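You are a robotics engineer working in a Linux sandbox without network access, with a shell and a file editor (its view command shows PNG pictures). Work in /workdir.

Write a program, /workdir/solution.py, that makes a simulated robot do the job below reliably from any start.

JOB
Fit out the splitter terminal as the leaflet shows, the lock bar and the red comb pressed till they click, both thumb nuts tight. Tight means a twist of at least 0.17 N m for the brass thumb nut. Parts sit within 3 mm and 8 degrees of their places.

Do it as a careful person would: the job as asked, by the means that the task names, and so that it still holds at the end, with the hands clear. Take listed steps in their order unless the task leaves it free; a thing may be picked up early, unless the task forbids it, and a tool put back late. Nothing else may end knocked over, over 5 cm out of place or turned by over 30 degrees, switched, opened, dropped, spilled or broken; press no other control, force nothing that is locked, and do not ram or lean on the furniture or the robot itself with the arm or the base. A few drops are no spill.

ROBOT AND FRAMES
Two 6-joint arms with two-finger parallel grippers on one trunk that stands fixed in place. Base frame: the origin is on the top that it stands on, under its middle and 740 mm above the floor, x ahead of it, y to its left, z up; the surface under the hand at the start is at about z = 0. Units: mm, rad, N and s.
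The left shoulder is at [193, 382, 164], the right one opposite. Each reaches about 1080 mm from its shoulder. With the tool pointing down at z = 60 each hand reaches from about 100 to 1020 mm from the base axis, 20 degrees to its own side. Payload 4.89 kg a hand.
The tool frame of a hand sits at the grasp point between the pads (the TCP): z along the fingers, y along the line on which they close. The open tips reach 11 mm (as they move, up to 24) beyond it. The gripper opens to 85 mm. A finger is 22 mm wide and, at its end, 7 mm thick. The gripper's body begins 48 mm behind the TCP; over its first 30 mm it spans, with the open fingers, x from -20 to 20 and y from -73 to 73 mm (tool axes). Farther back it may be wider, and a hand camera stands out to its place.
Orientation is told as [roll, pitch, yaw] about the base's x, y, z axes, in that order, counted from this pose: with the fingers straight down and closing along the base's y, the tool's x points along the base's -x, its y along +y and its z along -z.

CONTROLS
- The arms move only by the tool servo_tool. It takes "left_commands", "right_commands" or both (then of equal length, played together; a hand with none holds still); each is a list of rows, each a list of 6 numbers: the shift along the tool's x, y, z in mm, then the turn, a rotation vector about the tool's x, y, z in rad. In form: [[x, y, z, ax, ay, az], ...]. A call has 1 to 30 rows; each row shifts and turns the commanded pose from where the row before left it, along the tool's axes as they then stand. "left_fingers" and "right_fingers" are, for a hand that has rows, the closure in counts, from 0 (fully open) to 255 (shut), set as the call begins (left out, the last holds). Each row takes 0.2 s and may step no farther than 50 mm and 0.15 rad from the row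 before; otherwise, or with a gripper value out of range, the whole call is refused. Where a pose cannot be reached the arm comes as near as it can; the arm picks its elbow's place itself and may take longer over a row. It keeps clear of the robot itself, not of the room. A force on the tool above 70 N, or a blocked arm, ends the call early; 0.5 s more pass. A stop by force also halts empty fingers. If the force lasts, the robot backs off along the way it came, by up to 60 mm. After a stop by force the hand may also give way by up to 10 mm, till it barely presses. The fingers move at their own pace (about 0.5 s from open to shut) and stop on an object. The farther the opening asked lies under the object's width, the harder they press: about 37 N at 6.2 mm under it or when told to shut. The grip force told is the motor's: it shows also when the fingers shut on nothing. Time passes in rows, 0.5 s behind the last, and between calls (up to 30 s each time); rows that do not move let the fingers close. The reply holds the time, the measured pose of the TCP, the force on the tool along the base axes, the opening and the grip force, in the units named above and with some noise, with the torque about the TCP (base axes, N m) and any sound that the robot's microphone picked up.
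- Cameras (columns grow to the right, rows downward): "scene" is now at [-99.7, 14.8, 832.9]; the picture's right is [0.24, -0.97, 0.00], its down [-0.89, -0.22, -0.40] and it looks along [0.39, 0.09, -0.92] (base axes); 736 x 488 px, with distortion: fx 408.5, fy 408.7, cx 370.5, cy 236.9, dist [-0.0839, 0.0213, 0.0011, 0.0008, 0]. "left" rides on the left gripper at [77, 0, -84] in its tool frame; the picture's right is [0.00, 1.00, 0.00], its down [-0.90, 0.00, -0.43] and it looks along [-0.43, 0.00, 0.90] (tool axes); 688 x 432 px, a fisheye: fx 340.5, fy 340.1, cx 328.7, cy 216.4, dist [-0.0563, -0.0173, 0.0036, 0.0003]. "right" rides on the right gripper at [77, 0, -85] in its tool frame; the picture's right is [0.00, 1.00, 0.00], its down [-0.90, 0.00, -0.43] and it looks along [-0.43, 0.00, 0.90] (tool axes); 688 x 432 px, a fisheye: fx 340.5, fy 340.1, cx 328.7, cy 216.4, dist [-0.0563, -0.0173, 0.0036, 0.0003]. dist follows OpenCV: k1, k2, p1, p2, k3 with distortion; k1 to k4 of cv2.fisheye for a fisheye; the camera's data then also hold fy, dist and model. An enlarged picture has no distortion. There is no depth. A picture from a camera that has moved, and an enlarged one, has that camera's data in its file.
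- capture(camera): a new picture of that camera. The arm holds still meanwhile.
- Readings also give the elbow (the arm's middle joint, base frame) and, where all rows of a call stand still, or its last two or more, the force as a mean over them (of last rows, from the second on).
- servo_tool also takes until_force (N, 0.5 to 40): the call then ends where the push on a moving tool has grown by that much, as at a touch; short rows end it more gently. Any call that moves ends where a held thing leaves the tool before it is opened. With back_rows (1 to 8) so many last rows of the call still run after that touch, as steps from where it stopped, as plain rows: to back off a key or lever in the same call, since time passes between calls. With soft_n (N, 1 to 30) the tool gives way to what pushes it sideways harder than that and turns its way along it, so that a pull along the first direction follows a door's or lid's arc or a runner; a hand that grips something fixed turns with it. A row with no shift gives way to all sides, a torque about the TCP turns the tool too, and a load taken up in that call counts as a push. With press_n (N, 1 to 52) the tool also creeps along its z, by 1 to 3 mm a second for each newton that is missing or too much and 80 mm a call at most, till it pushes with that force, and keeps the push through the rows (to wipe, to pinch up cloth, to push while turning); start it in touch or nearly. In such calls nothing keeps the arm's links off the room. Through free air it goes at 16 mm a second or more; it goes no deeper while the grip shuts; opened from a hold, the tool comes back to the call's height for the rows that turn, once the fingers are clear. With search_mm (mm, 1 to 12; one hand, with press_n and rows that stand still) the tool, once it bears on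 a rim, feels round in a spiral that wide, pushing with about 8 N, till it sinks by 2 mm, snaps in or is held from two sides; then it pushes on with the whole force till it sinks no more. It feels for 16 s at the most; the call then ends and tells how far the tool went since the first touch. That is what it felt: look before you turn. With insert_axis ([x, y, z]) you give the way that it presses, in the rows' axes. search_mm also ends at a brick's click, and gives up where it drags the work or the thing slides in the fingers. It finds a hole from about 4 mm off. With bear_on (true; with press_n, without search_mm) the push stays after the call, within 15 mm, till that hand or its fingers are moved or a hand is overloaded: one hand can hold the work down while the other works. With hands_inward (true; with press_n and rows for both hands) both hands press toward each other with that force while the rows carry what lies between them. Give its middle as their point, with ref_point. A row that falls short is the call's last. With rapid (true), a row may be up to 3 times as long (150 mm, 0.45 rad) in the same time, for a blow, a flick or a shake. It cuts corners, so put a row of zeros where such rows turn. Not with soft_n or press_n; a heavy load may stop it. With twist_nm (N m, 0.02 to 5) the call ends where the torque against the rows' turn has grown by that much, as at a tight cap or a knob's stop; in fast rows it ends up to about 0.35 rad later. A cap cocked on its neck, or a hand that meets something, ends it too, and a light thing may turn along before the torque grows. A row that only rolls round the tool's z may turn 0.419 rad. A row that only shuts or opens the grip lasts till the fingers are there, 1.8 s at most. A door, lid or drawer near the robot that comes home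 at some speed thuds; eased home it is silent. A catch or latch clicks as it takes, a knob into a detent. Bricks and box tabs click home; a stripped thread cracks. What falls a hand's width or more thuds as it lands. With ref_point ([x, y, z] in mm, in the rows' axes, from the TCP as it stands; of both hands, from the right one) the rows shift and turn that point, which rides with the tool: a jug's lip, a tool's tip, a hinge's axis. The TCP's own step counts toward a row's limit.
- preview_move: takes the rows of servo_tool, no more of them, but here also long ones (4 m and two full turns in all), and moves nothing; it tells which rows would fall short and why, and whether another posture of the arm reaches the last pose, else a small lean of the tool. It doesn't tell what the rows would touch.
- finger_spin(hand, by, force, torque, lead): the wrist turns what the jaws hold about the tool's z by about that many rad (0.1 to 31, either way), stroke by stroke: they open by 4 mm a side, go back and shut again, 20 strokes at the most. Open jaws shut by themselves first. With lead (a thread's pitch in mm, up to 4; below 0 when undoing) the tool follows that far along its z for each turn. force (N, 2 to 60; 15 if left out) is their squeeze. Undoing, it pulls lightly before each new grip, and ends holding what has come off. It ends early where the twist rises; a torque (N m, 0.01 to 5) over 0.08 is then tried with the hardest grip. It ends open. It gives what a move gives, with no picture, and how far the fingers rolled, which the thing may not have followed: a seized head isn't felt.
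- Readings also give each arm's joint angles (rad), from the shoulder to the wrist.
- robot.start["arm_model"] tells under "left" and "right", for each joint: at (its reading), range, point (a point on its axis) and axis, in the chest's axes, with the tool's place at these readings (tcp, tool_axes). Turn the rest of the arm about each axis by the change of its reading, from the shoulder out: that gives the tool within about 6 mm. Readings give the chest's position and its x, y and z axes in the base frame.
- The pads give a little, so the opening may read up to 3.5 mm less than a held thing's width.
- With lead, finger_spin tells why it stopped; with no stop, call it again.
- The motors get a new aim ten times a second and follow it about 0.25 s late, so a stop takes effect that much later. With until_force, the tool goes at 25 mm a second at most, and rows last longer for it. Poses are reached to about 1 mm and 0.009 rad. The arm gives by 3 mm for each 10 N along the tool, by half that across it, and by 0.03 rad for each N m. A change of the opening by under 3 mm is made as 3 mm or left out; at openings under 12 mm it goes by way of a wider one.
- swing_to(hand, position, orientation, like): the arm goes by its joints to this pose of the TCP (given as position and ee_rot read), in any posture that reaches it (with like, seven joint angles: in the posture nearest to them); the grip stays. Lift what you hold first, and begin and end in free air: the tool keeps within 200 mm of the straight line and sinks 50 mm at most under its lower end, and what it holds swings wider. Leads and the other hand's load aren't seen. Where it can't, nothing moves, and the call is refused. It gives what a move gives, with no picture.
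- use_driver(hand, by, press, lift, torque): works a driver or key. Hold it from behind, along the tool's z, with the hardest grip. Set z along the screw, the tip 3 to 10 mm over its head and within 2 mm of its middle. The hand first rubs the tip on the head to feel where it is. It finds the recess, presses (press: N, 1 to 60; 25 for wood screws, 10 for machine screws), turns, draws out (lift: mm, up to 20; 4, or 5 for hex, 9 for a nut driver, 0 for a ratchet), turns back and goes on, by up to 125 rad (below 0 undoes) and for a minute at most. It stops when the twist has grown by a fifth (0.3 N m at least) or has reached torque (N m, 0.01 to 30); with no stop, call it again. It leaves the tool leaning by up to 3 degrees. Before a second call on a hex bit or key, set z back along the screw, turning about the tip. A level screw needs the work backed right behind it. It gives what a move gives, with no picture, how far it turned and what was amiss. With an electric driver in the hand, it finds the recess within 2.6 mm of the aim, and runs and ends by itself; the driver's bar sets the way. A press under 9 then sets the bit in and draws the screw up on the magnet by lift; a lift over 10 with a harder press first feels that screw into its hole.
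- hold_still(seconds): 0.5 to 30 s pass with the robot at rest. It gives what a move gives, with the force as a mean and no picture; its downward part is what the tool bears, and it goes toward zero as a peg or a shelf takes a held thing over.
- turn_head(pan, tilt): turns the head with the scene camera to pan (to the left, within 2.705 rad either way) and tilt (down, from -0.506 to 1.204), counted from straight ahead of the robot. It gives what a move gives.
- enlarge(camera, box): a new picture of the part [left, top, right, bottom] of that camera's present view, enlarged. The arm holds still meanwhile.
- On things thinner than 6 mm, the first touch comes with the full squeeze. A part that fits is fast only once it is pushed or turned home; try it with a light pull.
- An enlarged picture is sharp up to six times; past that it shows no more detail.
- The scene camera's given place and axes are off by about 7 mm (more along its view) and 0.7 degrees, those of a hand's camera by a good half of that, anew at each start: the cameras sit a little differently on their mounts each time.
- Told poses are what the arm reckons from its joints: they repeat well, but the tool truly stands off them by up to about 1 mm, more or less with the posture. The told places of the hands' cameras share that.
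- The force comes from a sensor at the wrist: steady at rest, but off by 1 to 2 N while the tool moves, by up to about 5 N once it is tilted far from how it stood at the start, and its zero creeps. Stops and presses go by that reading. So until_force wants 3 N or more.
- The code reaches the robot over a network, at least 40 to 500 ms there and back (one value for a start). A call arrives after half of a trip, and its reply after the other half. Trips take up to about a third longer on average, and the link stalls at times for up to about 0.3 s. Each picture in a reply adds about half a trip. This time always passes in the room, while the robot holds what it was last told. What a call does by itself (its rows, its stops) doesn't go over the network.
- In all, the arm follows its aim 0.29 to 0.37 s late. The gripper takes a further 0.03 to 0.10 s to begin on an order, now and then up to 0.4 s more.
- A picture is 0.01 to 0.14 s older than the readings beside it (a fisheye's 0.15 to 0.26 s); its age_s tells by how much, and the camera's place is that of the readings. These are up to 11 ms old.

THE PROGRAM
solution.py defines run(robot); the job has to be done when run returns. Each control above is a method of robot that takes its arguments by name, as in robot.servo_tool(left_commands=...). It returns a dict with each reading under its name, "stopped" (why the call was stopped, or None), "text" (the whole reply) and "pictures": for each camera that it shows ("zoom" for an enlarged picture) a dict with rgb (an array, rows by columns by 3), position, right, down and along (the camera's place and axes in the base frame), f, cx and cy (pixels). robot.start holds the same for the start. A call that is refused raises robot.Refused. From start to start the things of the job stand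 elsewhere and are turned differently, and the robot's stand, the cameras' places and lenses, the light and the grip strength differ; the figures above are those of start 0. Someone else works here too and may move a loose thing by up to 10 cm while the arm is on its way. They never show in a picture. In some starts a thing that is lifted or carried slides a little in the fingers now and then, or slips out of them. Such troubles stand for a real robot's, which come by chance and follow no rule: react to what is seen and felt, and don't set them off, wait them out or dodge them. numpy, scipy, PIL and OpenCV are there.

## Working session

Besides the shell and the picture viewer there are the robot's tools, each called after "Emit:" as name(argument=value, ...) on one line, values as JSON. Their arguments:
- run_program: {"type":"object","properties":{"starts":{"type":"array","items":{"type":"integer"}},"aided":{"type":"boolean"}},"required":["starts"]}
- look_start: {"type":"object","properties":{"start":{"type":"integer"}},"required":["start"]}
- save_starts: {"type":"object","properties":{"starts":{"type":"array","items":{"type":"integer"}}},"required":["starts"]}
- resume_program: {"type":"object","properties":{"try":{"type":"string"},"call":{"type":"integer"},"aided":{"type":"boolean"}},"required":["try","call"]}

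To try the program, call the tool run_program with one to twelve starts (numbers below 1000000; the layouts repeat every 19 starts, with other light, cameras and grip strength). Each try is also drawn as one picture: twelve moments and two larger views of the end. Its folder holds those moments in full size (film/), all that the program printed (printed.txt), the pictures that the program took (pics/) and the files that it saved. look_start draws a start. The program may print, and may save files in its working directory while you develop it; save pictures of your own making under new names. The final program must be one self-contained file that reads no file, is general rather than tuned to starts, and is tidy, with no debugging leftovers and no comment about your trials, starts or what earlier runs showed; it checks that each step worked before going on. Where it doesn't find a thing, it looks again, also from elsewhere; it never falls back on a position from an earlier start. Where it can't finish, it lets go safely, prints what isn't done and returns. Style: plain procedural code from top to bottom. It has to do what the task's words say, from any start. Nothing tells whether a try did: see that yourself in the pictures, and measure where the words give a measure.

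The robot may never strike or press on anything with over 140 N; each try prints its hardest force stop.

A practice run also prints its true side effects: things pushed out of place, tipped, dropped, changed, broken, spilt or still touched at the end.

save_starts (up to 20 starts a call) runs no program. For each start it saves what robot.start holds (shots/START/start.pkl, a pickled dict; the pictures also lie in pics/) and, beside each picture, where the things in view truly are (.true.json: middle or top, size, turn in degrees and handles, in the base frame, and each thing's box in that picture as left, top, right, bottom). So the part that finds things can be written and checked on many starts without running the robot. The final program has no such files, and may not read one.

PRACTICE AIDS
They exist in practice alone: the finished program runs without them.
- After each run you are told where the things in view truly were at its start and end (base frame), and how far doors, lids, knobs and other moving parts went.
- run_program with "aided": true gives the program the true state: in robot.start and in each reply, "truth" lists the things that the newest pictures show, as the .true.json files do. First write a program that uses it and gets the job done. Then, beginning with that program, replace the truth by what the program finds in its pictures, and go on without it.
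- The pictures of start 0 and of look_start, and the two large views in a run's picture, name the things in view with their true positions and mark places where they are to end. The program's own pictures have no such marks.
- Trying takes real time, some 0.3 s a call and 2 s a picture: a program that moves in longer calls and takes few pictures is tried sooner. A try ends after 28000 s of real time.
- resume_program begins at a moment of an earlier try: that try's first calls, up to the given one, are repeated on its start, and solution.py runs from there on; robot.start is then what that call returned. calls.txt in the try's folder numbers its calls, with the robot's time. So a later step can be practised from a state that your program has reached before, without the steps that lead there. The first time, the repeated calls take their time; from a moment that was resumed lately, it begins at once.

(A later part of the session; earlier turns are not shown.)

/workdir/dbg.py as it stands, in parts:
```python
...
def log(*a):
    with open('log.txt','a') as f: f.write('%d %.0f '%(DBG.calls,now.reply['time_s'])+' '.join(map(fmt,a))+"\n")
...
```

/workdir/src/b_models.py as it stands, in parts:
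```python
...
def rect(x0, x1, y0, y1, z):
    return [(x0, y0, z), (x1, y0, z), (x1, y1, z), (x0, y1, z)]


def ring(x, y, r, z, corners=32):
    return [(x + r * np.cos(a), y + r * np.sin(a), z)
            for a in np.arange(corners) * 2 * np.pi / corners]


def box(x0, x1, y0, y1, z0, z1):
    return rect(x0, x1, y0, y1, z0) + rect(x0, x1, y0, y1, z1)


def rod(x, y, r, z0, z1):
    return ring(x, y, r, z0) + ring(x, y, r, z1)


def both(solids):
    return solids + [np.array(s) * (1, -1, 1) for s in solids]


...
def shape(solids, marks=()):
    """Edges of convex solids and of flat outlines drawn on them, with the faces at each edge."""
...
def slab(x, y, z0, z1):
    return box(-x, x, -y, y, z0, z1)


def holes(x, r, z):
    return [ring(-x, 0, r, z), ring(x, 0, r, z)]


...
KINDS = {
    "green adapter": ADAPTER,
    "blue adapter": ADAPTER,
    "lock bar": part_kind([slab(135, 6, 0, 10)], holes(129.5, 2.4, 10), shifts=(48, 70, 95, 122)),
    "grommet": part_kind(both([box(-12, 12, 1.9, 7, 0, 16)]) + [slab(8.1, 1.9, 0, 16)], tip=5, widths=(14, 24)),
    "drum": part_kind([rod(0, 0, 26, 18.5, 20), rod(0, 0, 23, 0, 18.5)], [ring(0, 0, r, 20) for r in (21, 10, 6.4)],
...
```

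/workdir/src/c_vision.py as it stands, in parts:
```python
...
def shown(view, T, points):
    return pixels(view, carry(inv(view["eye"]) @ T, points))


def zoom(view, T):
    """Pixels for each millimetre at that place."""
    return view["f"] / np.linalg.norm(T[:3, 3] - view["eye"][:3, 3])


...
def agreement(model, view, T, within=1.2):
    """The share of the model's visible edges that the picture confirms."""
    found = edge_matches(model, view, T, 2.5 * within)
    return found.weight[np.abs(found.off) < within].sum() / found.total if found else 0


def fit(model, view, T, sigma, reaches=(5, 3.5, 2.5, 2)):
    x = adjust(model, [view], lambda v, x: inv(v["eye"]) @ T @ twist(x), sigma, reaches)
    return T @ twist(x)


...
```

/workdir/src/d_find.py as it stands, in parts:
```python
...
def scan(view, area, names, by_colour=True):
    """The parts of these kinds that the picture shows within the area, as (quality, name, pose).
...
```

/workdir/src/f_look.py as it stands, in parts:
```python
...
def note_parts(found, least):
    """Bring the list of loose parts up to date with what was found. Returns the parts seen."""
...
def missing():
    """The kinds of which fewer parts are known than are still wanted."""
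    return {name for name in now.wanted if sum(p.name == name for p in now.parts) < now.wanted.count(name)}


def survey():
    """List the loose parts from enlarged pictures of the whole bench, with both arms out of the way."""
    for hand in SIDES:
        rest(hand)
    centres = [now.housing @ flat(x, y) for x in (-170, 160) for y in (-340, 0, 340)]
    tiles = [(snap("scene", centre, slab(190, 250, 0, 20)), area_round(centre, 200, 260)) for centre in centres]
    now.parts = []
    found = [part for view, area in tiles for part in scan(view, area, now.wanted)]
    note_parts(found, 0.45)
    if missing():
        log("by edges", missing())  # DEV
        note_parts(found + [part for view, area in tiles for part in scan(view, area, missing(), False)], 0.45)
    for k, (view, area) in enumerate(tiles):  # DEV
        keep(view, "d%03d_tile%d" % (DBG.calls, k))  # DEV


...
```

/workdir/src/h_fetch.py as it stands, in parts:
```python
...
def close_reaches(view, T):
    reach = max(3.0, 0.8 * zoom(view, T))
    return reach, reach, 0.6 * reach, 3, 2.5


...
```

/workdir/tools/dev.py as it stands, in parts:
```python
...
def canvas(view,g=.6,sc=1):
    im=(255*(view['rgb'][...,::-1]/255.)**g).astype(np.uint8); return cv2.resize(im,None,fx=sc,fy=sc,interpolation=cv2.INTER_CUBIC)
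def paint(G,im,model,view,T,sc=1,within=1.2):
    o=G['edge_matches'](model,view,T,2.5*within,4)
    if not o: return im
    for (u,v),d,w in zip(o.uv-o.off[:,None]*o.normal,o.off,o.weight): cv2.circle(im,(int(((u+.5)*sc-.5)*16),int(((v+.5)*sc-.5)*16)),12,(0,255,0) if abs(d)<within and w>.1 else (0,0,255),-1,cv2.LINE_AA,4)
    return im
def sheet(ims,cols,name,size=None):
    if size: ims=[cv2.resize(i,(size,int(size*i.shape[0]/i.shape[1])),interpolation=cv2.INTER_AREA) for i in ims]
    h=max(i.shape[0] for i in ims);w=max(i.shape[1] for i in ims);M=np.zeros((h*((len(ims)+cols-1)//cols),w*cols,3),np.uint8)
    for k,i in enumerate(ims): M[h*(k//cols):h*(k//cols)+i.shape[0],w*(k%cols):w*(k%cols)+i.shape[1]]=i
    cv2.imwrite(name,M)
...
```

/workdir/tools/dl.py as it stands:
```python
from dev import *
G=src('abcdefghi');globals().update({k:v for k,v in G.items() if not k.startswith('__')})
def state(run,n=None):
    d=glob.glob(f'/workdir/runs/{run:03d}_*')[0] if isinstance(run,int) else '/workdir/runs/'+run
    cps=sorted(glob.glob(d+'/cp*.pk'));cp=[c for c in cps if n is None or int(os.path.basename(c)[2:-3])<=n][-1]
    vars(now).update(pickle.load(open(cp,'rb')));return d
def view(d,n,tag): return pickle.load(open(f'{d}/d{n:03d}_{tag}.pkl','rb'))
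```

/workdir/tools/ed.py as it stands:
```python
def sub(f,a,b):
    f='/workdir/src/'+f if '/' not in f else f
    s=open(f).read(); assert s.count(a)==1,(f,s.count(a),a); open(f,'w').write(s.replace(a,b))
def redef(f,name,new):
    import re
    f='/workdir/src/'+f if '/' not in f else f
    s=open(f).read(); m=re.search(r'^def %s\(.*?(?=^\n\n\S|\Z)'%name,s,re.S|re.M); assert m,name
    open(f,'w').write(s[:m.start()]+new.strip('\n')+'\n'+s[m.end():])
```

```bash
cd /workdir/tools; cat > e1.py <<'E'
from ed import *
sub('f_look.py','''        note_parts(found + [part for view, area in tiles for part in scan(view, area, missing(), False)], 0.45)
''','''        note_parts(found + [part for view, area in tiles for part in scan(view, area, missing(), False)], 0.38)
''')
E
python e1.py; cd ..; ./mk; cat > tools/lg.py <<'E'
import sys,glob,re,numpy as np
def nums(s): return [float(x) for x in re.findall(r'-?\d+\.?\d*(?:e-?\d+)?',s)]
for a in sys.argv[1:]:
  for d in sorted(glob.glob('/workdir/runs/'+a+'*')):
    L=open(d+'/log.txt').read().split('\n');last='';print('==',d.split('/')[-1],L[-2][:12])
    for l in L:
        w=l.split(' ',2)
        if len(w)<3: continue
        t=w[2].strip();k=t.split()[0];show=True;v=nums(t)
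        if k in('CHECKPOINT','slid','touch','spin','calibrated') or t.startswith('put down'): show=False
        if k=='calibrated': show=v[0]<4 or v[-1]>2.5
        if k=='take' and 'failed' not in t: show=False;last=t.split(' left')[0].split(' right')[0][5:]
        if k=='look': show=0.1<v[0]<.55 and v[1]<.6
        if k=='grip': show=v[6]<.5 or abs(v[0])>2 or abs(v[1])>1.2;t='grip %.1f %.1f q%.2f %s'%(v[0],v[1],v[6],last)
        if k=='load': show=v[6]<.45 or max(map(abs,v[:3]))>1.2 or abs(v[4])>15;t='load %s q%.2f %s | '%(np.round([v[0],v[1],v[2],v[4]],1),v[6],last)+t.split(' [',2)[2].replace(' ','')
        if k=='seat': show=max(map(abs,v[:3]))>1.6
        if k=='seated': show=v[6]<.5 or max(map(abs,v[:3]))>1.8;t='seated %s q%.2f %s'%(np.round(v[:3],1),v[6],last)
        if k=='insert': s=float(t.split('short ')[1].split()[0]);show=s>(10 if 'nut' in t else 3.5 if 'bar' in t or 'comb' in t else 1.5);t=t.split(' stopped')[0]
        if k=='press': show='True' in t and v[3]>40
        if k=='TEXT': show='snap' not in t
        if k=='spin': show='None' not in t and 'torque asked' not in t
        if t.startswith("[('"):
            q=re.findall(r"\('([a-z ]+)', (\d+)",t);t='found %d '%len(q)+' '.join(n+b for n,b in q if int(b)<60)
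        if show: print(w[0],t[:170])
E
```

```text
(no output)
```

Emit:
run_program(starts=[23,24,25,26,27,28])

```text
start 23: the program ran to its end; ended at 1278 s after 475 calls; force stops 0; side effects: none; picture: runs/026_start23/film.png
truly, at the start (base frame, mm): black splitter block middle [499.0, 276.0, 7.0], turned -135.0 degrees; green duplex adapter middle [116.0, 159.0, 5.0], turned 142.0 degrees; green duplex adapter middle [303.0, 181.0, 5.0], turned 88.0 degrees; green duplex adapter middle [589.0, 319.0, 5.0], turned -20.0 degrees; green duplex adapter middle [280.0, 440.0, 5.0], turned -10.0 degrees; blue duplex adapter middle [133.0, 58.0, 5.0], turned 114.0 degrees; blue duplex adapter middle [149.0, 234.0, 5.0], turned 110.0 degrees; routing drum middle [346.0, 252.0, 10.0], turned -92.0 degrees; cable grommet middle [437.0, 395.0, 8.0], turned -144.0 degrees; tray spacer middle [295.0, -348.0, 9.0], turned 37.0 degrees; routing drum middle [259.0, 363.0, 10.0], turned 93.0 degrees; cable grommet middle [201.0, 426.0, 8.0], turned -77.0 degrees; tray spacer middle [493.0, -369.0, 9.0], turned -86.0 degrees; cream splice cassette middle [196.0, -235.0, 6.0], turned 144.0 degrees; clear cassette cover middle [391.0, -314.0, 8.0], turned 121.0 degrees; orange lock bar middle [448.0, 33.0, 5.0], turned 75.0 degrees
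truly, at the end (base frame, mm): black splitter block middle [335.0, -20.0, 11.0], turned -90.0 degrees; green duplex adapter middle [252.0, 85.0, 19.0], turned 90.0 degrees; green duplex adapter middle [252.0, 43.0, 19.0], turned 90.0 degrees; green duplex adapter middle [252.0, 1.0, 19.0], turned -90.0 degrees; green duplex adapter middle [252.0, -41.0, 19.0], turned 90.0 degrees; blue duplex adapter middle [252.0, -125.0, 19.0], turned 90.0 degrees; blue duplex adapter middle [252.0, -83.0, 19.0], turned -90.0 degrees; routing drum middle [335.0, 85.0, 14.0], turned -136.0 degrees; cable grommet middle [398.0, 25.0, 22.0], turned -90.0 degrees; tray spacer middle [335.0, -78.0, 13.0], turned -115.0 degrees; routing drum middle [335.0, -125.0, 14.0], turned -133.0 degrees; cable grommet middle [398.0, -65.0, 22.0], turned 90.0 degrees; tray spacer middle [335.0, 38.0, 13.0], turned 51.0 degrees; cream splice cassette middle [335.0, -19.0, 28.0], turned 90.0 degrees; clear cassette cover middle [335.0, -19.0, 41.0], turned 90.0 degrees; orange lock bar middle [252.0, -20.0, 29.0], turned 90.0 degrees
FAILED 18 thumb nut

start 24: the program ran to its end; ended at 1275 s after 534 calls; force stops 0; side effects: none; picture: runs/026_start24/film.png
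truly, at the start (base frame, mm): black splitter block middle [562.0, 263.0, 7.0], turned 173.0 degrees; green duplex adapter middle [105.0, 255.0, 5.0], turned -140.0 degrees; green duplex adapter middle [200.0, 142.0, 5.0], turned -23.0 degrees; green duplex adapter middle [198.0, 226.0, 5.0], turned -24.0 degrees; green duplex adapter middle [548.0, 370.0, 5.0], turned -114.0 degrees; blue duplex adapter middle [319.0, 396.0, 5.0], turned 65.0 degrees; blue duplex adapter middle [281.0, 222.0, 5.0], turned 90.0 degrees; routing drum middle [357.0, 293.0, 10.0], turned -176.0 degrees; cable grommet middle [236.0, 418.0, 8.0], turned 161.0 degrees; tray spacer middle [362.0, -461.0, 9.0], turned 166.0 degrees; routing drum middle [405.0, 380.0, 10.0], turned -14.0 degrees; cable grommet middle [233.0, 316.0, 8.0], turned 125.0 degrees; tray spacer middle [166.0, -131.0, 9.0], turned -73.0 degrees; cream splice cassette middle [37.0, -239.0, 6.0], turned 138.0 degrees; clear cassette cover middle [370.0, -178.0, 8.0], turned -6.0 degrees; orange lock bar middle [456.0, 18.0, 5.0], turned -91.0 degrees
truly, at the end (base frame, mm): black splitter block middle [335.0, 30.0, 11.0], turned 90.0 degrees; green duplex adapter middle [252.0, 50.0, 19.0], turned 89.0 degrees; green duplex adapter middle [252.0, 9.0, 19.0], turned -90.0 degrees; green duplex adapter middle [252.0, 93.0, 19.0], turned -90.0 degrees; green duplex adapter middle [252.0, 134.0, 19.0], turned -90.0 degrees; blue duplex adapter middle [252.0, -75.0, 19.0], turned -90.0 degrees; blue duplex adapter middle [252.0, -33.0, 19.0], turned -91.0 degrees; routing drum middle [335.0, -75.0, 14.0], turned -177.0 degrees; cable grommet middle [399.0, -15.0, 22.0], turned -90.0 degrees; routing drum middle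 [335.0, 135.0, 14.0], turned 8.0 degrees; cable grommet middle [398.0, 75.0, 22.0], turned 90.0 degrees; cream splice cassette middle [336.0, 30.0, 27.0], turned 90.0 degrees; clear cassette cover middle [335.0, 30.0, 40.0], turned 90.0 degrees; orange lock bar middle [252.0, 30.0, 29.0], turned -90.0 degrees; brass thumb nut middle [335.0, 88.0, 45.0], turned -105.0 degrees; brass thumb nut middle [335.0, -28.0, 45.0], turned -119.0 degrees
DONE

start 25: the program ran to its end; ended at 352 s after 192 calls; force stops 0; side effects: none; picture: runs/026_start25/film.png
truly, at the start (base frame, mm): black splitter block middle [522.0, 395.0, 7.0], turned -156.0 degrees; green duplex adapter middle [430.0, 425.0, 5.0], turned -67.0 degrees; green duplex adapter middle [283.0, 467.0, 5.0], turned 27.0 degrees; green duplex adapter middle [108.0, 285.0, 5.0], turned -2.0 degrees; green duplex adapter middle [162.0, 85.0, 5.0], turned 174.0 degrees; blue duplex adapter middle [413.0, 543.0, 5.0], turned 13.0 degrees; blue duplex adapter middle [211.0, 248.0, 5.0], turned 114.0 degrees; routing drum middle [570.0, 310.0, 10.0], turned 98.0 degrees; cable grommet middle [290.0, 218.0, 8.0], turned 60.0 degrees; tray spacer middle [166.0, -118.0, 9.0], turned -132.0 degrees; routing drum middle [358.0, 345.0, 10.0], turned 113.0 degrees; cable grommet middle [466.0, 244.0, 8.0], turned 176.0 degrees; tray spacer middle [113.0, 25.0, 9.0], turned -179.0 degrees; cream splice cassette middle [313.0, -225.0, 6.0], turned -109.0 degrees; clear cassette cover middle [410.0, -379.0, 8.0], turned 9.0 degrees; orange lock bar middle [448.0, -70.0, 5.0], turned -92.0 degrees
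truly, at the end (base frame, mm): black splitter block middle [522.0, 395.0, 7.0], turned -156.0 degrees; green duplex adapter middle [252.0, 93.0, 19.0], turned 90.0 degrees; green duplex adapter middle [252.0, 50.0, 19.0], turned -90.0 degrees; green duplex adapter middle [108.0, 285.0, 5.0], turned -2.0 degrees; green duplex adapter middle [252.0, 134.0, 19.0], turned 90.0 degrees; blue duplex adapter middle [413.0, 543.0, 5.0], turned 13.0 degrees; blue duplex adapter middle [211.0, 248.0, 5.0], turned 114.0 degrees; routing drum middle [570.0, 310.0, 10.0], turned 98.0 degrees; cable grommet middle [290.0, 218.0, 8.0], turned 60.0 degrees; tray spacer middle [166.0, -118.0, 9.0], turned -132.0 degrees; routing drum middle [358.0, 345.0, 10.0], turned 113.0 degrees; cable grommet middle [466.0, 244.0, 8.0], turned 176.0 degrees; tray spacer middle [113.0, 25.0, 9.0], turned -179.0 degrees; cream splice cassette middle [313.0, -225.0, 6.0], turned -109.0 degrees; clear cassette cover middle [410.0, -379.0, 8.0], turned 9.0 degrees; orange lock bar middle [448.0, -70.0, 5.0], turned -92.0 degrees
FAILED 3 green adapter

start 26: the program ran to its end; ended at 1226 s after 486 calls; force stops 0; side effects: none; picture: runs/026_start26/film.png
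truly, at the start (base frame, mm): black splitter block middle [526.0, 377.0, 7.0], turned -109.0 degrees; green duplex adapter middle [107.0, 151.0, 5.0], turned -32.0 degrees; green duplex adapter middle [367.0, 195.0, 5.0], turned -110.0 degrees; green duplex adapter middle [52.0, 283.0, 5.0], turned 114.0 degrees; blue duplex adapter middle [177.0, 9.0, 5.0], turned 94.0 degrees; blue duplex adapter middle [424.0, 508.0, 5.0], turned 9.0 degrees; cable grommet middle [461.0, 251.0, 8.0], turned 7.0 degrees; tray spacer middle [227.0, -234.0, 9.0], turned 104.0 degrees; routing drum middle [353.0, 306.0, 10.0], turned -34.0 degrees; cable grommet middle [353.0, 426.0, 8.0], turned -100.0 degrees; tray spacer middle [209.0, -305.0, 9.0], turned 30.0 degrees; cream splice cassette middle [334.0, -258.0, 6.0], turned -152.0 degrees; clear cassette cover middle [477.0, -513.0, 8.0], turned -92.0 degrees; orange lock bar middle [451.0, 9.0, 5.0], turned 102.0 degrees; brass thumb nut middle [350.0, -362.0, 9.0], turned 160.0 degrees; brass thumb nut middle [362.0, -494.0, 9.0], turned 107.0 degrees
truly, at the end (base frame, mm): black splitter block middle [335.0, -21.0, 11.0], turned -90.0 degrees; green duplex adapter middle [252.0, 84.0, 19.0], turned -90.0 degrees; green duplex adapter middle [252.0, 42.0, 19.0], turned -90.0 degrees; green duplex adapter middle [252.0, 1.0, 19.0], turned 90.0 degrees; green duplex adapter middle [252.0, -41.0, 19.0], turned -90.0 degrees; blue duplex adapter middle [252.0, -83.0, 19.0], turned -90.0 degrees; blue duplex adapter middle [252.0, -125.0, 19.0], turned -90.0 degrees; routing drum middle [335.0, -125.0, 14.0], turned 116.0 degrees; cable grommet middle [399.0, -65.0, 22.0], turned -90.0 degrees; routing drum middle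 [335.0, 84.0, 14.0], turned 12.0 degrees; cable grommet middle [399.0, 25.0, 22.0], turned -90.0 degrees; cream splice cassette middle [335.0, -21.0, 27.0], turned -90.0 degrees; clear cassette cover middle [335.0, -21.0, 40.0], turned -90.0 degrees; orange lock bar middle [252.0, -20.0, 29.0], turned 90.0 degrees; brass thumb nut middle [335.0, -78.0, 45.0], turned 27.0 degrees; brass thumb nut middle [335.0, 38.0, 45.0], turned 77.0 degrees
DONE

start 27: the program ran to its end; ended at 516 s after 252 calls; force stops 0; side effects: none; picture: runs/026_start27/film.png
truly, at the start (base frame, mm): black splitter block middle [401.0, 312.0, 7.0], turned -100.0 degrees; green duplex adapter middle [185.0, 266.0, 5.0], turned 76.0 degrees; green duplex adapter middle [410.0, 154.0, 5.0], turned -101.0 degrees; green duplex adapter middle [431.0, 456.0, 5.0], turned 104.0 degrees; green duplex adapter middle [92.0, 49.0, 5.0], turned -89.0 degrees; blue duplex adapter middle [299.0, 454.0, 5.0], turned 103.0 degrees; blue duplex adapter middle [257.0, 335.0, 5.0], turned 24.0 degrees; routing drum middle [314.0, 217.0, 10.0], turned 32.0 degrees; cable grommet middle [233.0, 233.0, 8.0], turned 95.0 degrees; tray spacer middle [362.0, -510.0, 9.0], turned 72.0 degrees; routing drum middle [543.0, 280.0, 10.0], turned 174.0 degrees; cable grommet middle [465.0, 248.0, 8.0], turned 27.0 degrees; tray spacer middle [471.0, -343.0, 9.0], turned -117.0 degrees; cream splice cassette middle [372.0, -350.0, 6.0], turned 113.0 degrees; clear cassette cover middle [100.0, -117.0, 8.0], turned 112.0 degrees; orange lock bar middle [438.0, -69.0, 5.0], turned -82.0 degrees
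truly, at the end (base frame, mm): black splitter block middle [401.0, 312.0, 7.0], turned -100.0 degrees; green duplex adapter middle [252.0, -8.0, 19.0], turned 90.0 degrees; green duplex adapter middle [252.0, 34.0, 19.0], turned -90.0 degrees; green duplex adapter middle [252.0, -91.0, 19.0], turned -90.0 degrees; green duplex adapter middle [252.0, -50.0, 19.0], turned 90.0 degrees; blue duplex adapter middle [252.0, -175.0, 19.0], turned 90.0 degrees; blue duplex adapter middle [252.0, -134.0, 19.0], turned -90.0 degrees; routing drum middle [314.0, 217.0, 10.0], turned 32.0 degrees; cable grommet middle [233.0, 233.0, 8.0], turned 95.0 degrees; tray spacer middle [362.0, -510.0, 9.0], turned 72.0 degrees; routing drum middle [543.0, 280.0, 10.0], turned 174.0 degrees; cable grommet middle [465.0, 248.0, 8.0], turned 27.0 degrees; tray spacer middle [471.0, -343.0, 9.0], turned -117.0 degrees; cream splice cassette middle [372.0, -350.0, 6.0], turned 113.0 degrees; clear cassette cover middle [100.0, -117.0, 8.0], turned 112.0 degrees; orange lock bar middle [252.0, -70.0, 29.0], turned -90.0 degrees
FAILED 6 lock bar

start 28: the program ran to its end; ended at 1039 s after 416 calls; force stops 0; side effects: none; picture: runs/026_start28/film.png
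truly, at the start (base frame, mm): black splitter block middle [428.0, 298.0, 7.0], turned -167.0 degrees; green duplex adapter middle [188.0, 28.0, 5.0], turned 81.0 degrees; green duplex adapter middle [503.0, 215.0, 5.0], turned -177.0 degrees; green duplex adapter middle [108.0, 106.0, 5.0], turned 14.0 degrees; green duplex adapter middle [190.0, 275.0, 5.0], turned -118.0 degrees; blue duplex adapter middle [302.0, 218.0, 5.0], turned -65.0 degrees; blue duplex adapter middle [322.0, 369.0, 5.0], turned 4.0 degrees; routing drum middle [79.0, 229.0, 10.0], turned 11.0 degrees; cable grommet middle [435.0, 205.0, 8.0], turned -6.0 degrees; tray spacer middle [580.0, -390.0, 9.0], turned -66.0 degrees; routing drum middle [328.0, 114.0, 10.0], turned -14.0 degrees; cable grommet middle [206.0, 113.0, 8.0], turned 127.0 degrees; tray spacer middle [136.0, -257.0, 9.0], turned -78.0 degrees; cream splice cassette middle [130.0, -122.0, 6.0], turned -121.0 degrees; clear cassette cover middle [358.0, -390.0, 8.0], turned 150.0 degrees; orange lock bar middle [447.0, -103.0, 5.0], turned -87.0 degrees
truly, at the end (base frame, mm): black splitter block middle [335.0, -121.0, 11.0], turned -90.0 degrees; green duplex adapter middle [252.0, -141.0, 19.0], turned -90.0 degrees; green duplex adapter middle [252.0, -58.0, 19.0], turned -90.0 degrees; green duplex adapter middle [252.0, -16.0, 19.0], turned -90.0 degrees; green duplex adapter middle [252.0, -100.0, 19.0], turned -91.0 degrees; blue duplex adapter middle [252.0, -183.0, 19.0], turned 90.0 degrees; blue duplex adapter middle [252.0, -225.0, 19.0], turned 90.0 degrees; routing drum middle [335.0, -225.0, 14.0], turned 103.0 degrees; cable grommet middle [398.0, -165.0, 22.0], turned -90.0 degrees; routing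 drum middle [335.0, -16.0, 14.0], turned -14.0 degrees; cable grommet middle [399.0, -76.0, 22.0], turned -90.0 degrees; cream splice cassette middle [335.0, -120.0, 28.0], turned -90.0 degrees; clear cassette cover middle [335.0, -120.0, 41.0], turned 90.0 degrees; orange lock bar middle [252.0, -120.0, 29.0], turned -90.0 degrees; brass thumb nut middle [335.0, -62.0, 46.0], turned -125.0 degrees; brass thumb nut middle [335.0, -178.0, 45.0], turned -102.0 degrees
DONE
```

```bash
cd /workdir; python tools/lg.py 026
```

```text
== 026_start23 475 1277 FAI
38 found 19 
169 load [ 0.1  0.   4.4 -1.3] q0.86 lock bar | 0.0,0.0,-0.2,0.76][0.1,4.4,-1.3,0.86][0.0,0.1,-0.4,0.74][0.1,3.4,-18.2,0.87]
171 insert lock bar miss [-0.36 -0.43 -1.64] short 5.44 [-0.2 0.3 1.6]
193 grip 0.2 0.6 q0.45 grommet
199 insert grommet miss [-0.15 0.06 -0.12] short 12.23 [0.1 0.4 0.2]
209 moved grommet [206.28 423.94] [200.44 425.97]
230 grip 0.6 0.2 q0.37 grommet
302 insert splitter miss [0.08 -0.09 -4.04] short 3.42 [0.4 0.8 -0.9]
373 grip -2.8 -0.0 q0.70 comb
393 look cover 0.49 0.49
398 grip 0.3 -0.3 q0.44 cover
402 load [-0.8  0.4  1.5 -5.1] q0.64 cover | 0.1,-0.0,-0.1,0.46][-0.0,1.1,-0.1,0.52][0.0,-0.0,0.0,0.46][-0.8,1.5,-5.1,0.64]
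404 insert cover miss [0.05 -0.14 0.42] short 2.39 [-0.8 -0.6 0.9]
475 FAILED thumb nut
== 026_start24 534 1275 CHE
38 found 19 
83 STOP ['stopped in row 22 (left hand): the held thing left the tool; the commanded pose is now the measured one']
88 not there green adapter [199.34 142.08]
127 slide -0.99 [-0.2 0.7 5.8] [202.69 104.61] [197.14 123.83]
168 STOP ['stopped in row 5 (left hand): the held thing left the tool; the commanded pose is now the measured one']
168 take failed blue adapter -0.80 18.40 stopped in row 5 (left hand): the held thing left the tool; the commanded pose is now the measured one
200 load [ 0.   0.1 -2.   1.2] q0.84 blue adapter | -0.4,-0.1,-0.1,0.74][0.0,-2.0,1.2,0.84][-1.3,-0.1,0.2,0.88][-0.1,-1.9,7.5,0.85]
251 grip 0.6 0.2 q0.29 grommet
281 grip 0.5 -0.2 q0.39 grommet
387 insert spacer miss [-0.29 -0.53 0.66] short 46.40 [0.4 0. -1. ]
422 insert cassette miss [0.08 0.57 -0.86] short 12.07 [0.1 0.3 0.2]
438 STOP ['stopped in row 4 (right hand): the held thing left the tool; the commanded pose is now the measured one']
438 take failed comb 0.10 17.20 stopped in row 4 (right hand): the held thing left the tool; the commanded pose is now the measured one
448 grip 2.0 0.4 q0.82 comb
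469 look cover 0.40 0.49
474 grip -0.0 0.7 q0.49 cover
495 load [  0.7  -0.   -2.5 -38.2] q0.93 thumb nut | -0.4,-0.1,-0.2,0.42][-0.0,-2.4,-0.4,0.82][-1.9,-0.0,0.0,0.76][0.7,-2.5,-38.2,0.93]
497 insert thumb nut miss [-0.27 0.24 -1.98] short 16.93 [-0.5 0.6 0.3]
499 load [-0.  -0.  -2.4 -0.3] q0.84 thumb nut | -0.2,-0.0,-0.1,0.39][-0.0,-2.4,-0.3,0.84][-1.7,-0.1,0.0,0.76][0.6,-2.3,-39.0,0.85]
522 insert thumb nut miss [-0.09 0.49 1.13] short 16.00 [-1. -0.3 -1.2]
524 load [  2.1  -0.1  -1.  -76.1] q0.84 thumb nut | -0.0,0.0,-0.1,0.68][-0.0,0.1,-0.5,0.69][-0.1,0.1,-0.1,0.69][2.1,-1.0,-76.1,0.84]
526 insert thumb nut miss [-0.7 0.03 1.36] short 14.88 [-0.2 0.1 -0.2]
527 STOP ['stopped in row 3 (right hand): it sank and bears again, or is held from two sides; the commanded pose is now the measured one']
527 search 2.28 [0.04 -1.75] stopped in row 3 (right hand): it sank and bears again, or is held from two sides; the commanded pose is now the measured one
== 026_start25 192 352 FAIL
38 found 19 cover54
53 insert green adapter miss [-0.95 -0.45 -2.62] short 9.90 [0. 0.9 0.8]
113 take failed green adapter 14.10 40.70 None
120 take failed green adapter 13.90 40.70 None
127 take failed green adapter 15.10 40.70 None
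134 take failed green adapter 14.40 40.70 None
141 take failed green adapter 15.40 40.70 None
148 take failed green adapter 15.90 40.70 None
155 take failed green adapter 15.50 40.70 None
162 take failed green adapter 16.60 40.70 None
169 take failed green adapter 15.30 40.70 None
176 take failed green adapter 15.20 40.70 None
183 take failed green adapter 14.00 40.70 None
190 take failed green adapter 15.40 40.70 None
192 FAILED green adapter
== 026_start26 486 1225 CHE
38 found 19 
80 take failed green adapter 0.40 19.20 None
85 not there green adapter [52.29 283.13]
214 grip 0.5 0.1 q0.27 grommet
231 grip 0.3 0.1 q0.34 grommet
304 insert splitter miss [-0.49 -0.4 0.91] short 4.16 [-0.8 0.4 0.5]
345 look spacer 0.54 0.49
382 slide -1.50 [-1.9 0.9 5.6] [564.25 -287.33] [544.72 -291.62]
405 grip 2.1 0.3 q0.72 comb
425 look cover 0.44 0.47
430 grip -0.7 -0.1 q0.41 cover
472 load [  2.    0.   -1.8 -39.3] q0.80 thumb nut | -0.0,0.0,-0.0,0.65][-0.0,-0.0,0.0,0.65][-0.0,0.0,0.0,0.67][2.0,-1.8,-39.3,0.8]
474 insert thumb nut miss [0.17 -0.44 -0.89] short 15.46 [0. 1.2 0.8]
476 load [  2.    0.1  -1.7 -40.6] q0.81 thumb nut | 0.0,0.0,0.0,0.65][-0.0,0.1,-0.1,0.67][0.0,0.0,0.0,0.67][2.0,-1.7,-40.6,0.81]
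478 insert thumb nut miss [0.28 -0.59 1.42] short 15.62 [0.3 0.4 0.4]
479 STOP ['stopped in row 3 (right hand): it sank and bears again, or is held from two sides; the commanded pose is now the measured one']
479 search 4.32 [0.2 -2.23] stopped in row 3 (right hand): it sank and bears again, or is held from two sides; the commanded pose is now the measured one
== 026_start27 252 516 FAIL
38 by edges {'splitter'}
38 found 19 cover52
162 insert blue adapter miss [-0.1 0.36 2.29] short 9.37 [0.6 0.5 1.4]
166 insert blue adapter miss [-0.17 0.03 2.25] short 9.29 [0.4 0.3 0.9]
167 STOP ['stopped in row 3 (right hand): it sank and bears again, or is held from two sides; the commanded pose is now the measured one']
167 search -0.51 [0.24 -1.64] stopped in row 3 (right hand): it sank and bears again, or is held from two sides; the commanded pose is now the measured one
174 moved blue adapter [294.98 448.84] [299.41 453.39]
252 FAILED lock bar
== 026_start28 416 1039 CHE
38 by edges {'drum', 'splitter'}
38 found 19 cover57
179 grip 0.0 -0.1 q0.49 grommet
196 grip 0.3 0.2 q0.37 grommet
321 insert cassette miss [1.38 0.56 -0.11] short 12.15 [-0.3 -0.7 -0.2]
336 grip -3.0 -0.2 q0.69 comb
356 look cover 0.54 0.53
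365 load [0.  0.4 1.6 0.8] q0.73 cover | -0.1,-0.0,0.0,0.62][0.0,1.6,0.8,0.73][-0.1,0.0,0.1,0.6][0.0,1.6,2.3,0.73]
367 insert cover miss [0.53 -0.01 1.96] short 1.71 [-0.1 -0.5 -0.1]
405 insert thumb nut miss [-0.69 0.05 3.64] short 17.01 [1.1 -0.1 0.8]
```

```bash
cd /workdir; tail -22 runs/026_start23/log.txt | cut -c1-200; echo; sed -n '/look lock bar/,$p' runs/026_start27/log.txt | cut -c1-150; echo; grep -A14 '^#11[01] ' runs/026_start25/texts.txt | cut -c1-330 | grep -v "right_\|chest\|head"
```

```text
436 936 insert thumb nut miss [0.21 -0.28 1.57] short 6.12 [-0.8 -0.1 1.2] stopped in row 10 (right hand)
437 1001 spin [0.25 -0.05 2.22] None 19.20 7
438 1061 spin [0.05 0.05 0.12] the twist at the wrist rose to the torque asked for 11.55 6
439 1073 spin [0.15 0.15 0.12] the twist at the wrist rose to the torque asked for 0.00 2
442 1076 seat [0.01 0.12 -0.18 0.05 -0.18 0.28]
442 1076 seated [-0.62 -1.22 -0. -0.74 -0.09 0. ] 0.83
442 1076 CHECKPOINT
445 1084 look thumb nut 0.85 0.85
449 1093 take thumb nut right False short 0.30 width 24.80 49.60 [-0.7 -0.4 0.6]
453 1101 put down [324.73 -470.14] 0.13 stopped in row 9 (right hand)
458 1108 look thumb nut 0.82 0.82
462 1117 take thumb nut right True short 0.00 width 24.40 49.70 [-0.6 0. 0.6]
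463 1117 grip [0.39 0.07 -0.02 0.02 -0.05 -0. ] 0.75
467 1125 load [0.01 -0.04 0.01 -0. -0.07 0. ] 0.78 [0.0, 0.0, -0.1, 0.78] [-0.0, 0.0, -0.2, 0.78] [0.0, 0.0, -0.1, 0.78] [1.8, -1.4, -38.6, 0.87]
467 1125 seat [0.19 0.32 0.21 -0.21 0.37 -0.41]
469 1130 insert thumb nut miss [-0.01 -0.35 2.32] short 9.38 [-1.4 -0.8 -0.2] stopped in row 9 (right hand)
470 1192 spin [-0.15 -0.23 6.88] None 16.23 6
471 1261 spin [-0.15 0.27 3.28] the twist at the wrist rose to the torque asked for 14.70 7
472 1274 spin [-0.15 0.17 3.18] the twist at the wrist rose to the torque asked for 0.00 2
475 1277 seat [0.26 -0.03 0.05 0.09 0.07 -0.5 ]
475 1277 seated [-1.08 -0.61 0.21 -0.48 0.73 -0. ] 0.88
475 1277 FAILED thumb nut

208 430 look lock bar 0.94 0.94
212 438 take lock bar right True short 0.10 width 11.90 38.60 [-0.2 -0.2 0.7]
213 438 grip [-0.07 0.05 0.05 -0. 0.29 1.35] 0.97
217 444 load [0.1 -0.01 0.01 0.01 0.05 -1.53] 0.97 [0.1, 0.0, 0.0, 0.97] [0.1, -0.5, 0.3, 0.97] [0.1, 0.0, 0.1, 0.97] [0.1, -0.6, 9.6, 0.97]
217 444 seat [-0.38 -0.47 0.5 -0.52 0.13 1. ]
219 449 TEXT ['heard: snap']
219 449 insert lock bar miss [0.02 -0.46 -3.66] short -0.31 [-0.5 -1.5 0. ] stopped in row 8 (right hand)
223 457 touch 0 -0.96
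224 460 press -1.26 [-3.5 -3.7 21. ] False
225 462 press -1.46 [-6.3 -6.3 35.6] False
226 464 press -1.46 [-7.9 -7.8 43.7] False
230 472 touch 110 -0.99
231 475 press -1.29 [-2.7 -4.3 18.9] False
232 477 press -1.49 [-5. -7.5 32. ] False
233 479 press -1.49 [-6.1 -9.3 39.9] False
237 488 touch -110 -1.23
238 491 press -1.53 [-4.4 -3. 21.8] False
239 493 press -1.73 [-8.5 -5.3 37.3] False
240 495 press -1.73 [-10.2 -6.6 46.2] False
244 503 touch 0 -1.26
245 506 press -1.56 [-4.5 -4.8 24. ] False
246 508 press -1.66 [-7.1 -7.7 38.4] False
247 510 press -1.76 [-9.3 -9.9 49.8] False
252 516 seat [-0.05 0.2 -0.01 1.03 0.04 -0.48]
252 516 seated [1.46 0.09 0.27 -0.16 0.57 -0.73] 0.98
252 516 FAILED lock bar

time_s: 221.4
left_position: [188.6, 169.9, 619.3]
left_ee_rot: [0.002, 0.0, -0.803]
left_force: [0.0, 1.2, -0.5]
left_mean force: [-0.03, 0.97, -0.57]
left_moment: [-0.16, -0.01, 0.0]
left_gripper_width: 34.5
left_grip_force: 0.0
left_joint angles: [0.602, -0.279, 0.0, 1.021, 0.742, 1.573, -0.201]
left_elbow: [-41.0, 481.1, 573.0]
--
#111 enlarge {'camera': 'right', 'box': [95, 42, 562, 289]}
0.99 times; it has an f, cx and cy of its own
time_s: 226.2
left_position: [188.6, 169.8, 619.2]
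left_ee_rot: [0.002, 0.0, -0.803]
left_force: [-0.2, 1.0, -0.4]
left_moment: [-0.13, -0.03, 0.0]
left_gripper_width: 34.5
left_grip_force: 0.1
left_joint angles: [0.602, -0.279, 0.0, 1.021, 0.742, 1.573, -0.201]
left_elbow: [-41.0, 481.1, 573.0]
```

```bash
cd /workdir; awk '/^#109 /,/^#115 /' runs/026_start25/texts.txt | grep -v "^left_\|chest\|head\|moment\|grip_force\|time_s\|mean f\|_force" | cut -c1-400; tail -4 runs/026_start25/log.txt | cut -c1-100;  awk '/^#109 /,/^#115 /' runs/026_start25/texts.txt | grep "^left_pos\|^left_joint" | tail -2
```

```text
#109 servo_tool {'right_commands': (20, array([-273.04, -172.76,  529.34,   -0.31,   -0.19,   -2.31])), 'right_fingers': 133}
right_position: [138.9, 283.4, 86.9]
right_ee_rot: [0.0, -0.448, 3.107]
right_gripper_width: 40.7
right_joint angles: [1.127, 0.665, 0.0, 1.368, 1.843, 1.161, -2.019]
right_elbow: [166.0, -179.8, 499.1]
right joints allow a turn about the tool's z of: [5.061, -1.047]
#110 servo_tool {'right_commands': (1, array([0, 0, 0, 0, 0, 0]))}
right_position: [139.4, 283.4, 86.9]
right_ee_rot: [-0.002, -0.448, 3.105]
right_gripper_width: 40.7
right_joint angles: [1.127, 0.663, 0.0, 1.37, 1.847, 1.161, -2.018]
right_elbow: [166.1, -181.0, 499.1]
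right joints allow a turn about the tool's z of: [5.061, -1.047]
#111 enlarge {'camera': 'right', 'box': [95, 42, 562, 289]}
0.99 times; it has an f, cx and cy of its own
#112 servo_tool {'right_commands': (3, array([ 1.29, -0.32, 38.32, -0.  , -0.  ,  0.  ])), 'right_fingers': 133}
right_position: [123.9, 285.1, 52.0]
right_ee_rot: [-0.002, -0.448, 3.107]
right_gripper_width: 40.7
right_joint angles: [1.147, 0.7, 0.0, 1.412, 1.932, 1.157, -1.995]
right_elbow: [166.0, -167.9, 488.9]
right joints allow a turn about the tool's z of: [3.491, -1.047]
right_position: [120.0, 284.9, 43.1]
right_ee_rot: [-0.002, -0.448, 3.105]
right_gripper_width: 40.7
right_joint angles: [1.152, 0.709, 0.0, 1.421, 1.955, 1.155, -1.99]
right_elbow: [166.0, -164.0, 486.9]
right hand out of reach, approached as far as the arm can: row 4 (row 4: the arm would meet the robot's body; short by 4.0 mm and 0.0 rad)
right joints allow a turn about the tool's z of: [2.269, 0.0]
#114 servo_tool {'right_commands': (1, array([0, 0, 0, 0, 0, 0])), 'right_fingers': 133}
right_position: [120.0, 284.9, 43.1]
right_ee_rot: [-0.002, -0.448, 3.105]
right_gripper_width: 40.7
right_joint angles: [1.152, 0.709, 0.0, 1.421, 1.953, 1.155, -1.99]
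right_elbow: [166.0, -164.0, 486.9]
right joints allow a turn about the tool's z of: [2.269, 0.0]
#115 servo_tool {'right_commands': (3, array([-27.72,  -0.12, -57.68,  -0.  ,  -0.  ,   0.  ]))}
183 338 take failed green adapter 14.00 40.70 None
188 343 look green adapter 0.88 0.88
190 349 take failed green adapter 15.40 40.70 None
192 352 FAILED green adapter
left_position: [188.6, 169.8, 619.3]
left_joint angles: [0.602, -0.279, 0.0, 1.021, 0.742, 1.573, -0.201]
```

```bash
cd /workdir/tools; cat > d14.py <<'E'
from dl import *
ims=[]
for run,n,tag,name in [('026_start26',468,'grip','thumb nut'),('026_start23',463,'grip','thumb nut'),('026_start26',472,'load','thumb nut'),('026_start26',214,'grip','grommet'),('026_start23',193,'grip','grommet'),('026_start23',197,'load','grommet')]:
    d=state(run,n);v=view(d,n,tag);T=v['items'][0];c=shown(v,T,[(0,0,9)])[0];r=int(24*zoom(v,T));print(zoom(v,T))
    x0,y0=int(c[0]-r),int(c[1]-r);w=dict(v,rgb=v['rgb'][y0:y0+2*r,x0:x0+2*r].copy(),cx=v['cx']-x0,cy=v['cy']-y0);sc=560/(2*r)
    ims.append(paint(G,canvas(w,.5,sc),KINDS[name].near,w,T,sc,2))
sheet(ims,3,'/workdir/v/a.png')
E
rm -f ../v/*; python d14.py
```

```text
3.846426180976449
3.7402125209848687
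4.014334846359316
4.1754326474410615
4.460444009964817
4.560931553658096
```

View /workdir/v/a.png

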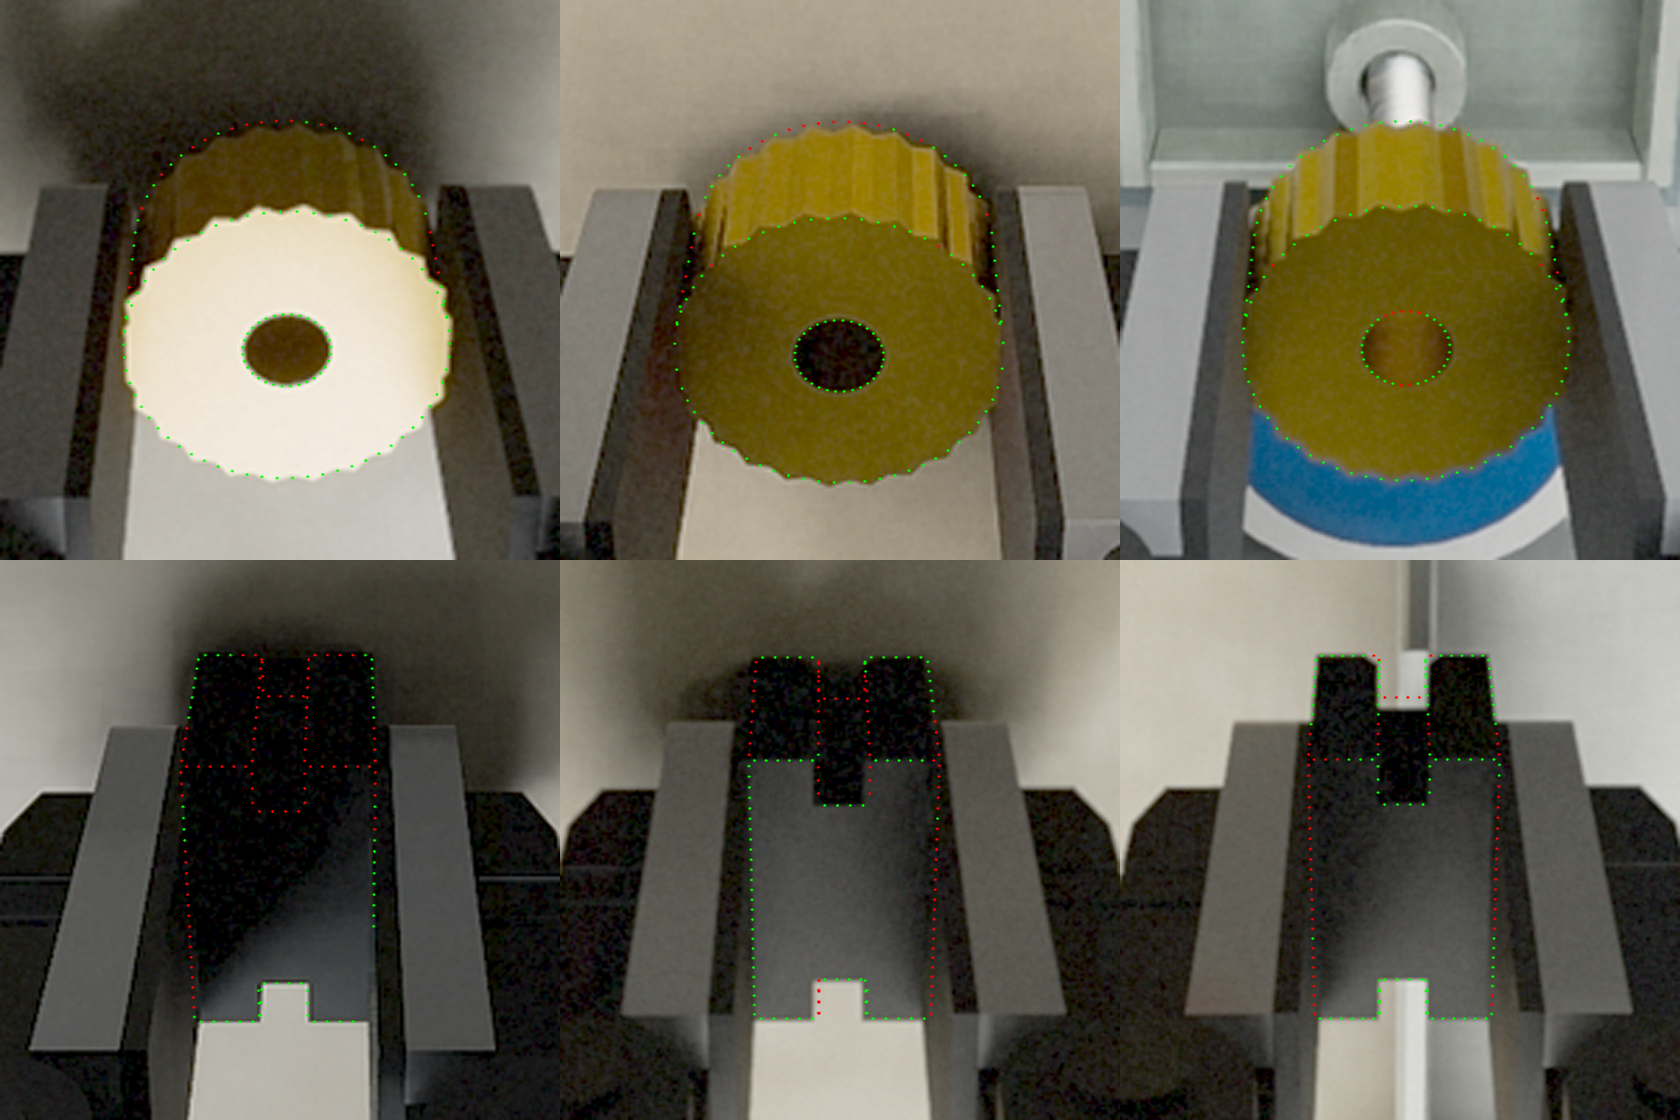

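```bash
cd /workdir/tools; cat > d14.py <<'E'
from dl import *
import re
def pics(name):
    out=[]
    for d in sorted(glob.glob('/workdir/runs/026*')):
        last=''
        for l in open(d+'/log.txt'):
            w=l.split()
            if w[2]=='take': last=l
            if w[2] in('grip','load') and name in last: out.append(view(d,int(w[0]),w[2]))
    return out
def score(m,vs,turn=1e-4):
    r=[]
    for v in vs:
        T=fit(m,v,v['items'][0],(2,.7,.3,.003,.003,turn),close_reaches(v,v['items'][0]));r.append(agreement(m,v,T,1.5))
    return np.mean(r)
if __name__=='__main__':
    vs=pics('thumb')[:16]
    for r in (12,12.2): print(r,[round(score(shape([rod(0,0,r,z,18)],[ring(0,0,3.3,18)]),vs),2) for z in (4.5,5,5.5,6,6.5,7)])
    vs=pics('grommet')[:14]
    for x in (7.9,8.1,8.3): print(x,[round(score(shape(both([box(-12,12,1.9,7,0,16)])+[slab(x,1.9,z,16)]),vs,.005),3) for z in (0,1,1.5,2,2.5,3)])
    vs=pics('cover')
    for h in (14,14.5,15,15.5,16): print(h,[round(score(shape([slab(70,28,0,t),slab(12,6,t,h-1)+rect(-11,11,-5,5,h)],holes(58,3.5,t)),vs,.005),2) for t in (1.5,2,2.5,3,3.5)])
    ims=[]
    for v in vs[:4]: ims.append(paint(G,canvas(v,.7,1.2),KINDS['cover'],v,v['items'][0],1.2,2))
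    sheet(ims,2,'/workdir/v/a.png')
E
rm -f ../v/*; python d14.py
```

```text
12 [np.float64(0.68), np.float64(0.69), np.float64(0.68), np.float64(0.63), np.float64(0.59), np.float64(0.57)]
12.2 [np.float64(0.72), np.float64(0.78), np.float64(0.79), np.float64(0.78), np.float64(0.73), np.float64(0.67)]
7.9 [np.float64(0.44), np.float64(0.451), np.float64(0.45), np.float64(0.449), np.float64(0.438), np.float64(0.44)]
8.1 [np.float64(0.443), np.float64(0.444), np.float64(0.453), np.float64(0.453), np.float64(0.449), np.float64(0.441)]
8.3 [np.float64(0.443), np.float64(0.443), np.float64(0.446), np.float64(0.456), np.float64(0.453), np.float64(0.442)]
14 [np.float64(0.53), np.float64(0.53), np.float64(0.54), np.float64(0.61), np.float64(0.61)]
14.5 [np.float64(0.54), np.float64(0.55), np.float64(0.56), np.float64(0.63), np.float64(0.63)]
15 [np.float64(0.55), np.float64(0.55), np.float64(0.55), np.float64(0.6), np.float64(0.62)]
15.5 [np.float64(0.57), np.float64(0.56), np.float64(0.56), np.float64(0.59), np.float64(0.63)]
16 [np.float64(0.53), np.float64(0.53), np.float64(0.53), np.float64(0.58), np.float64(0.59)]
```

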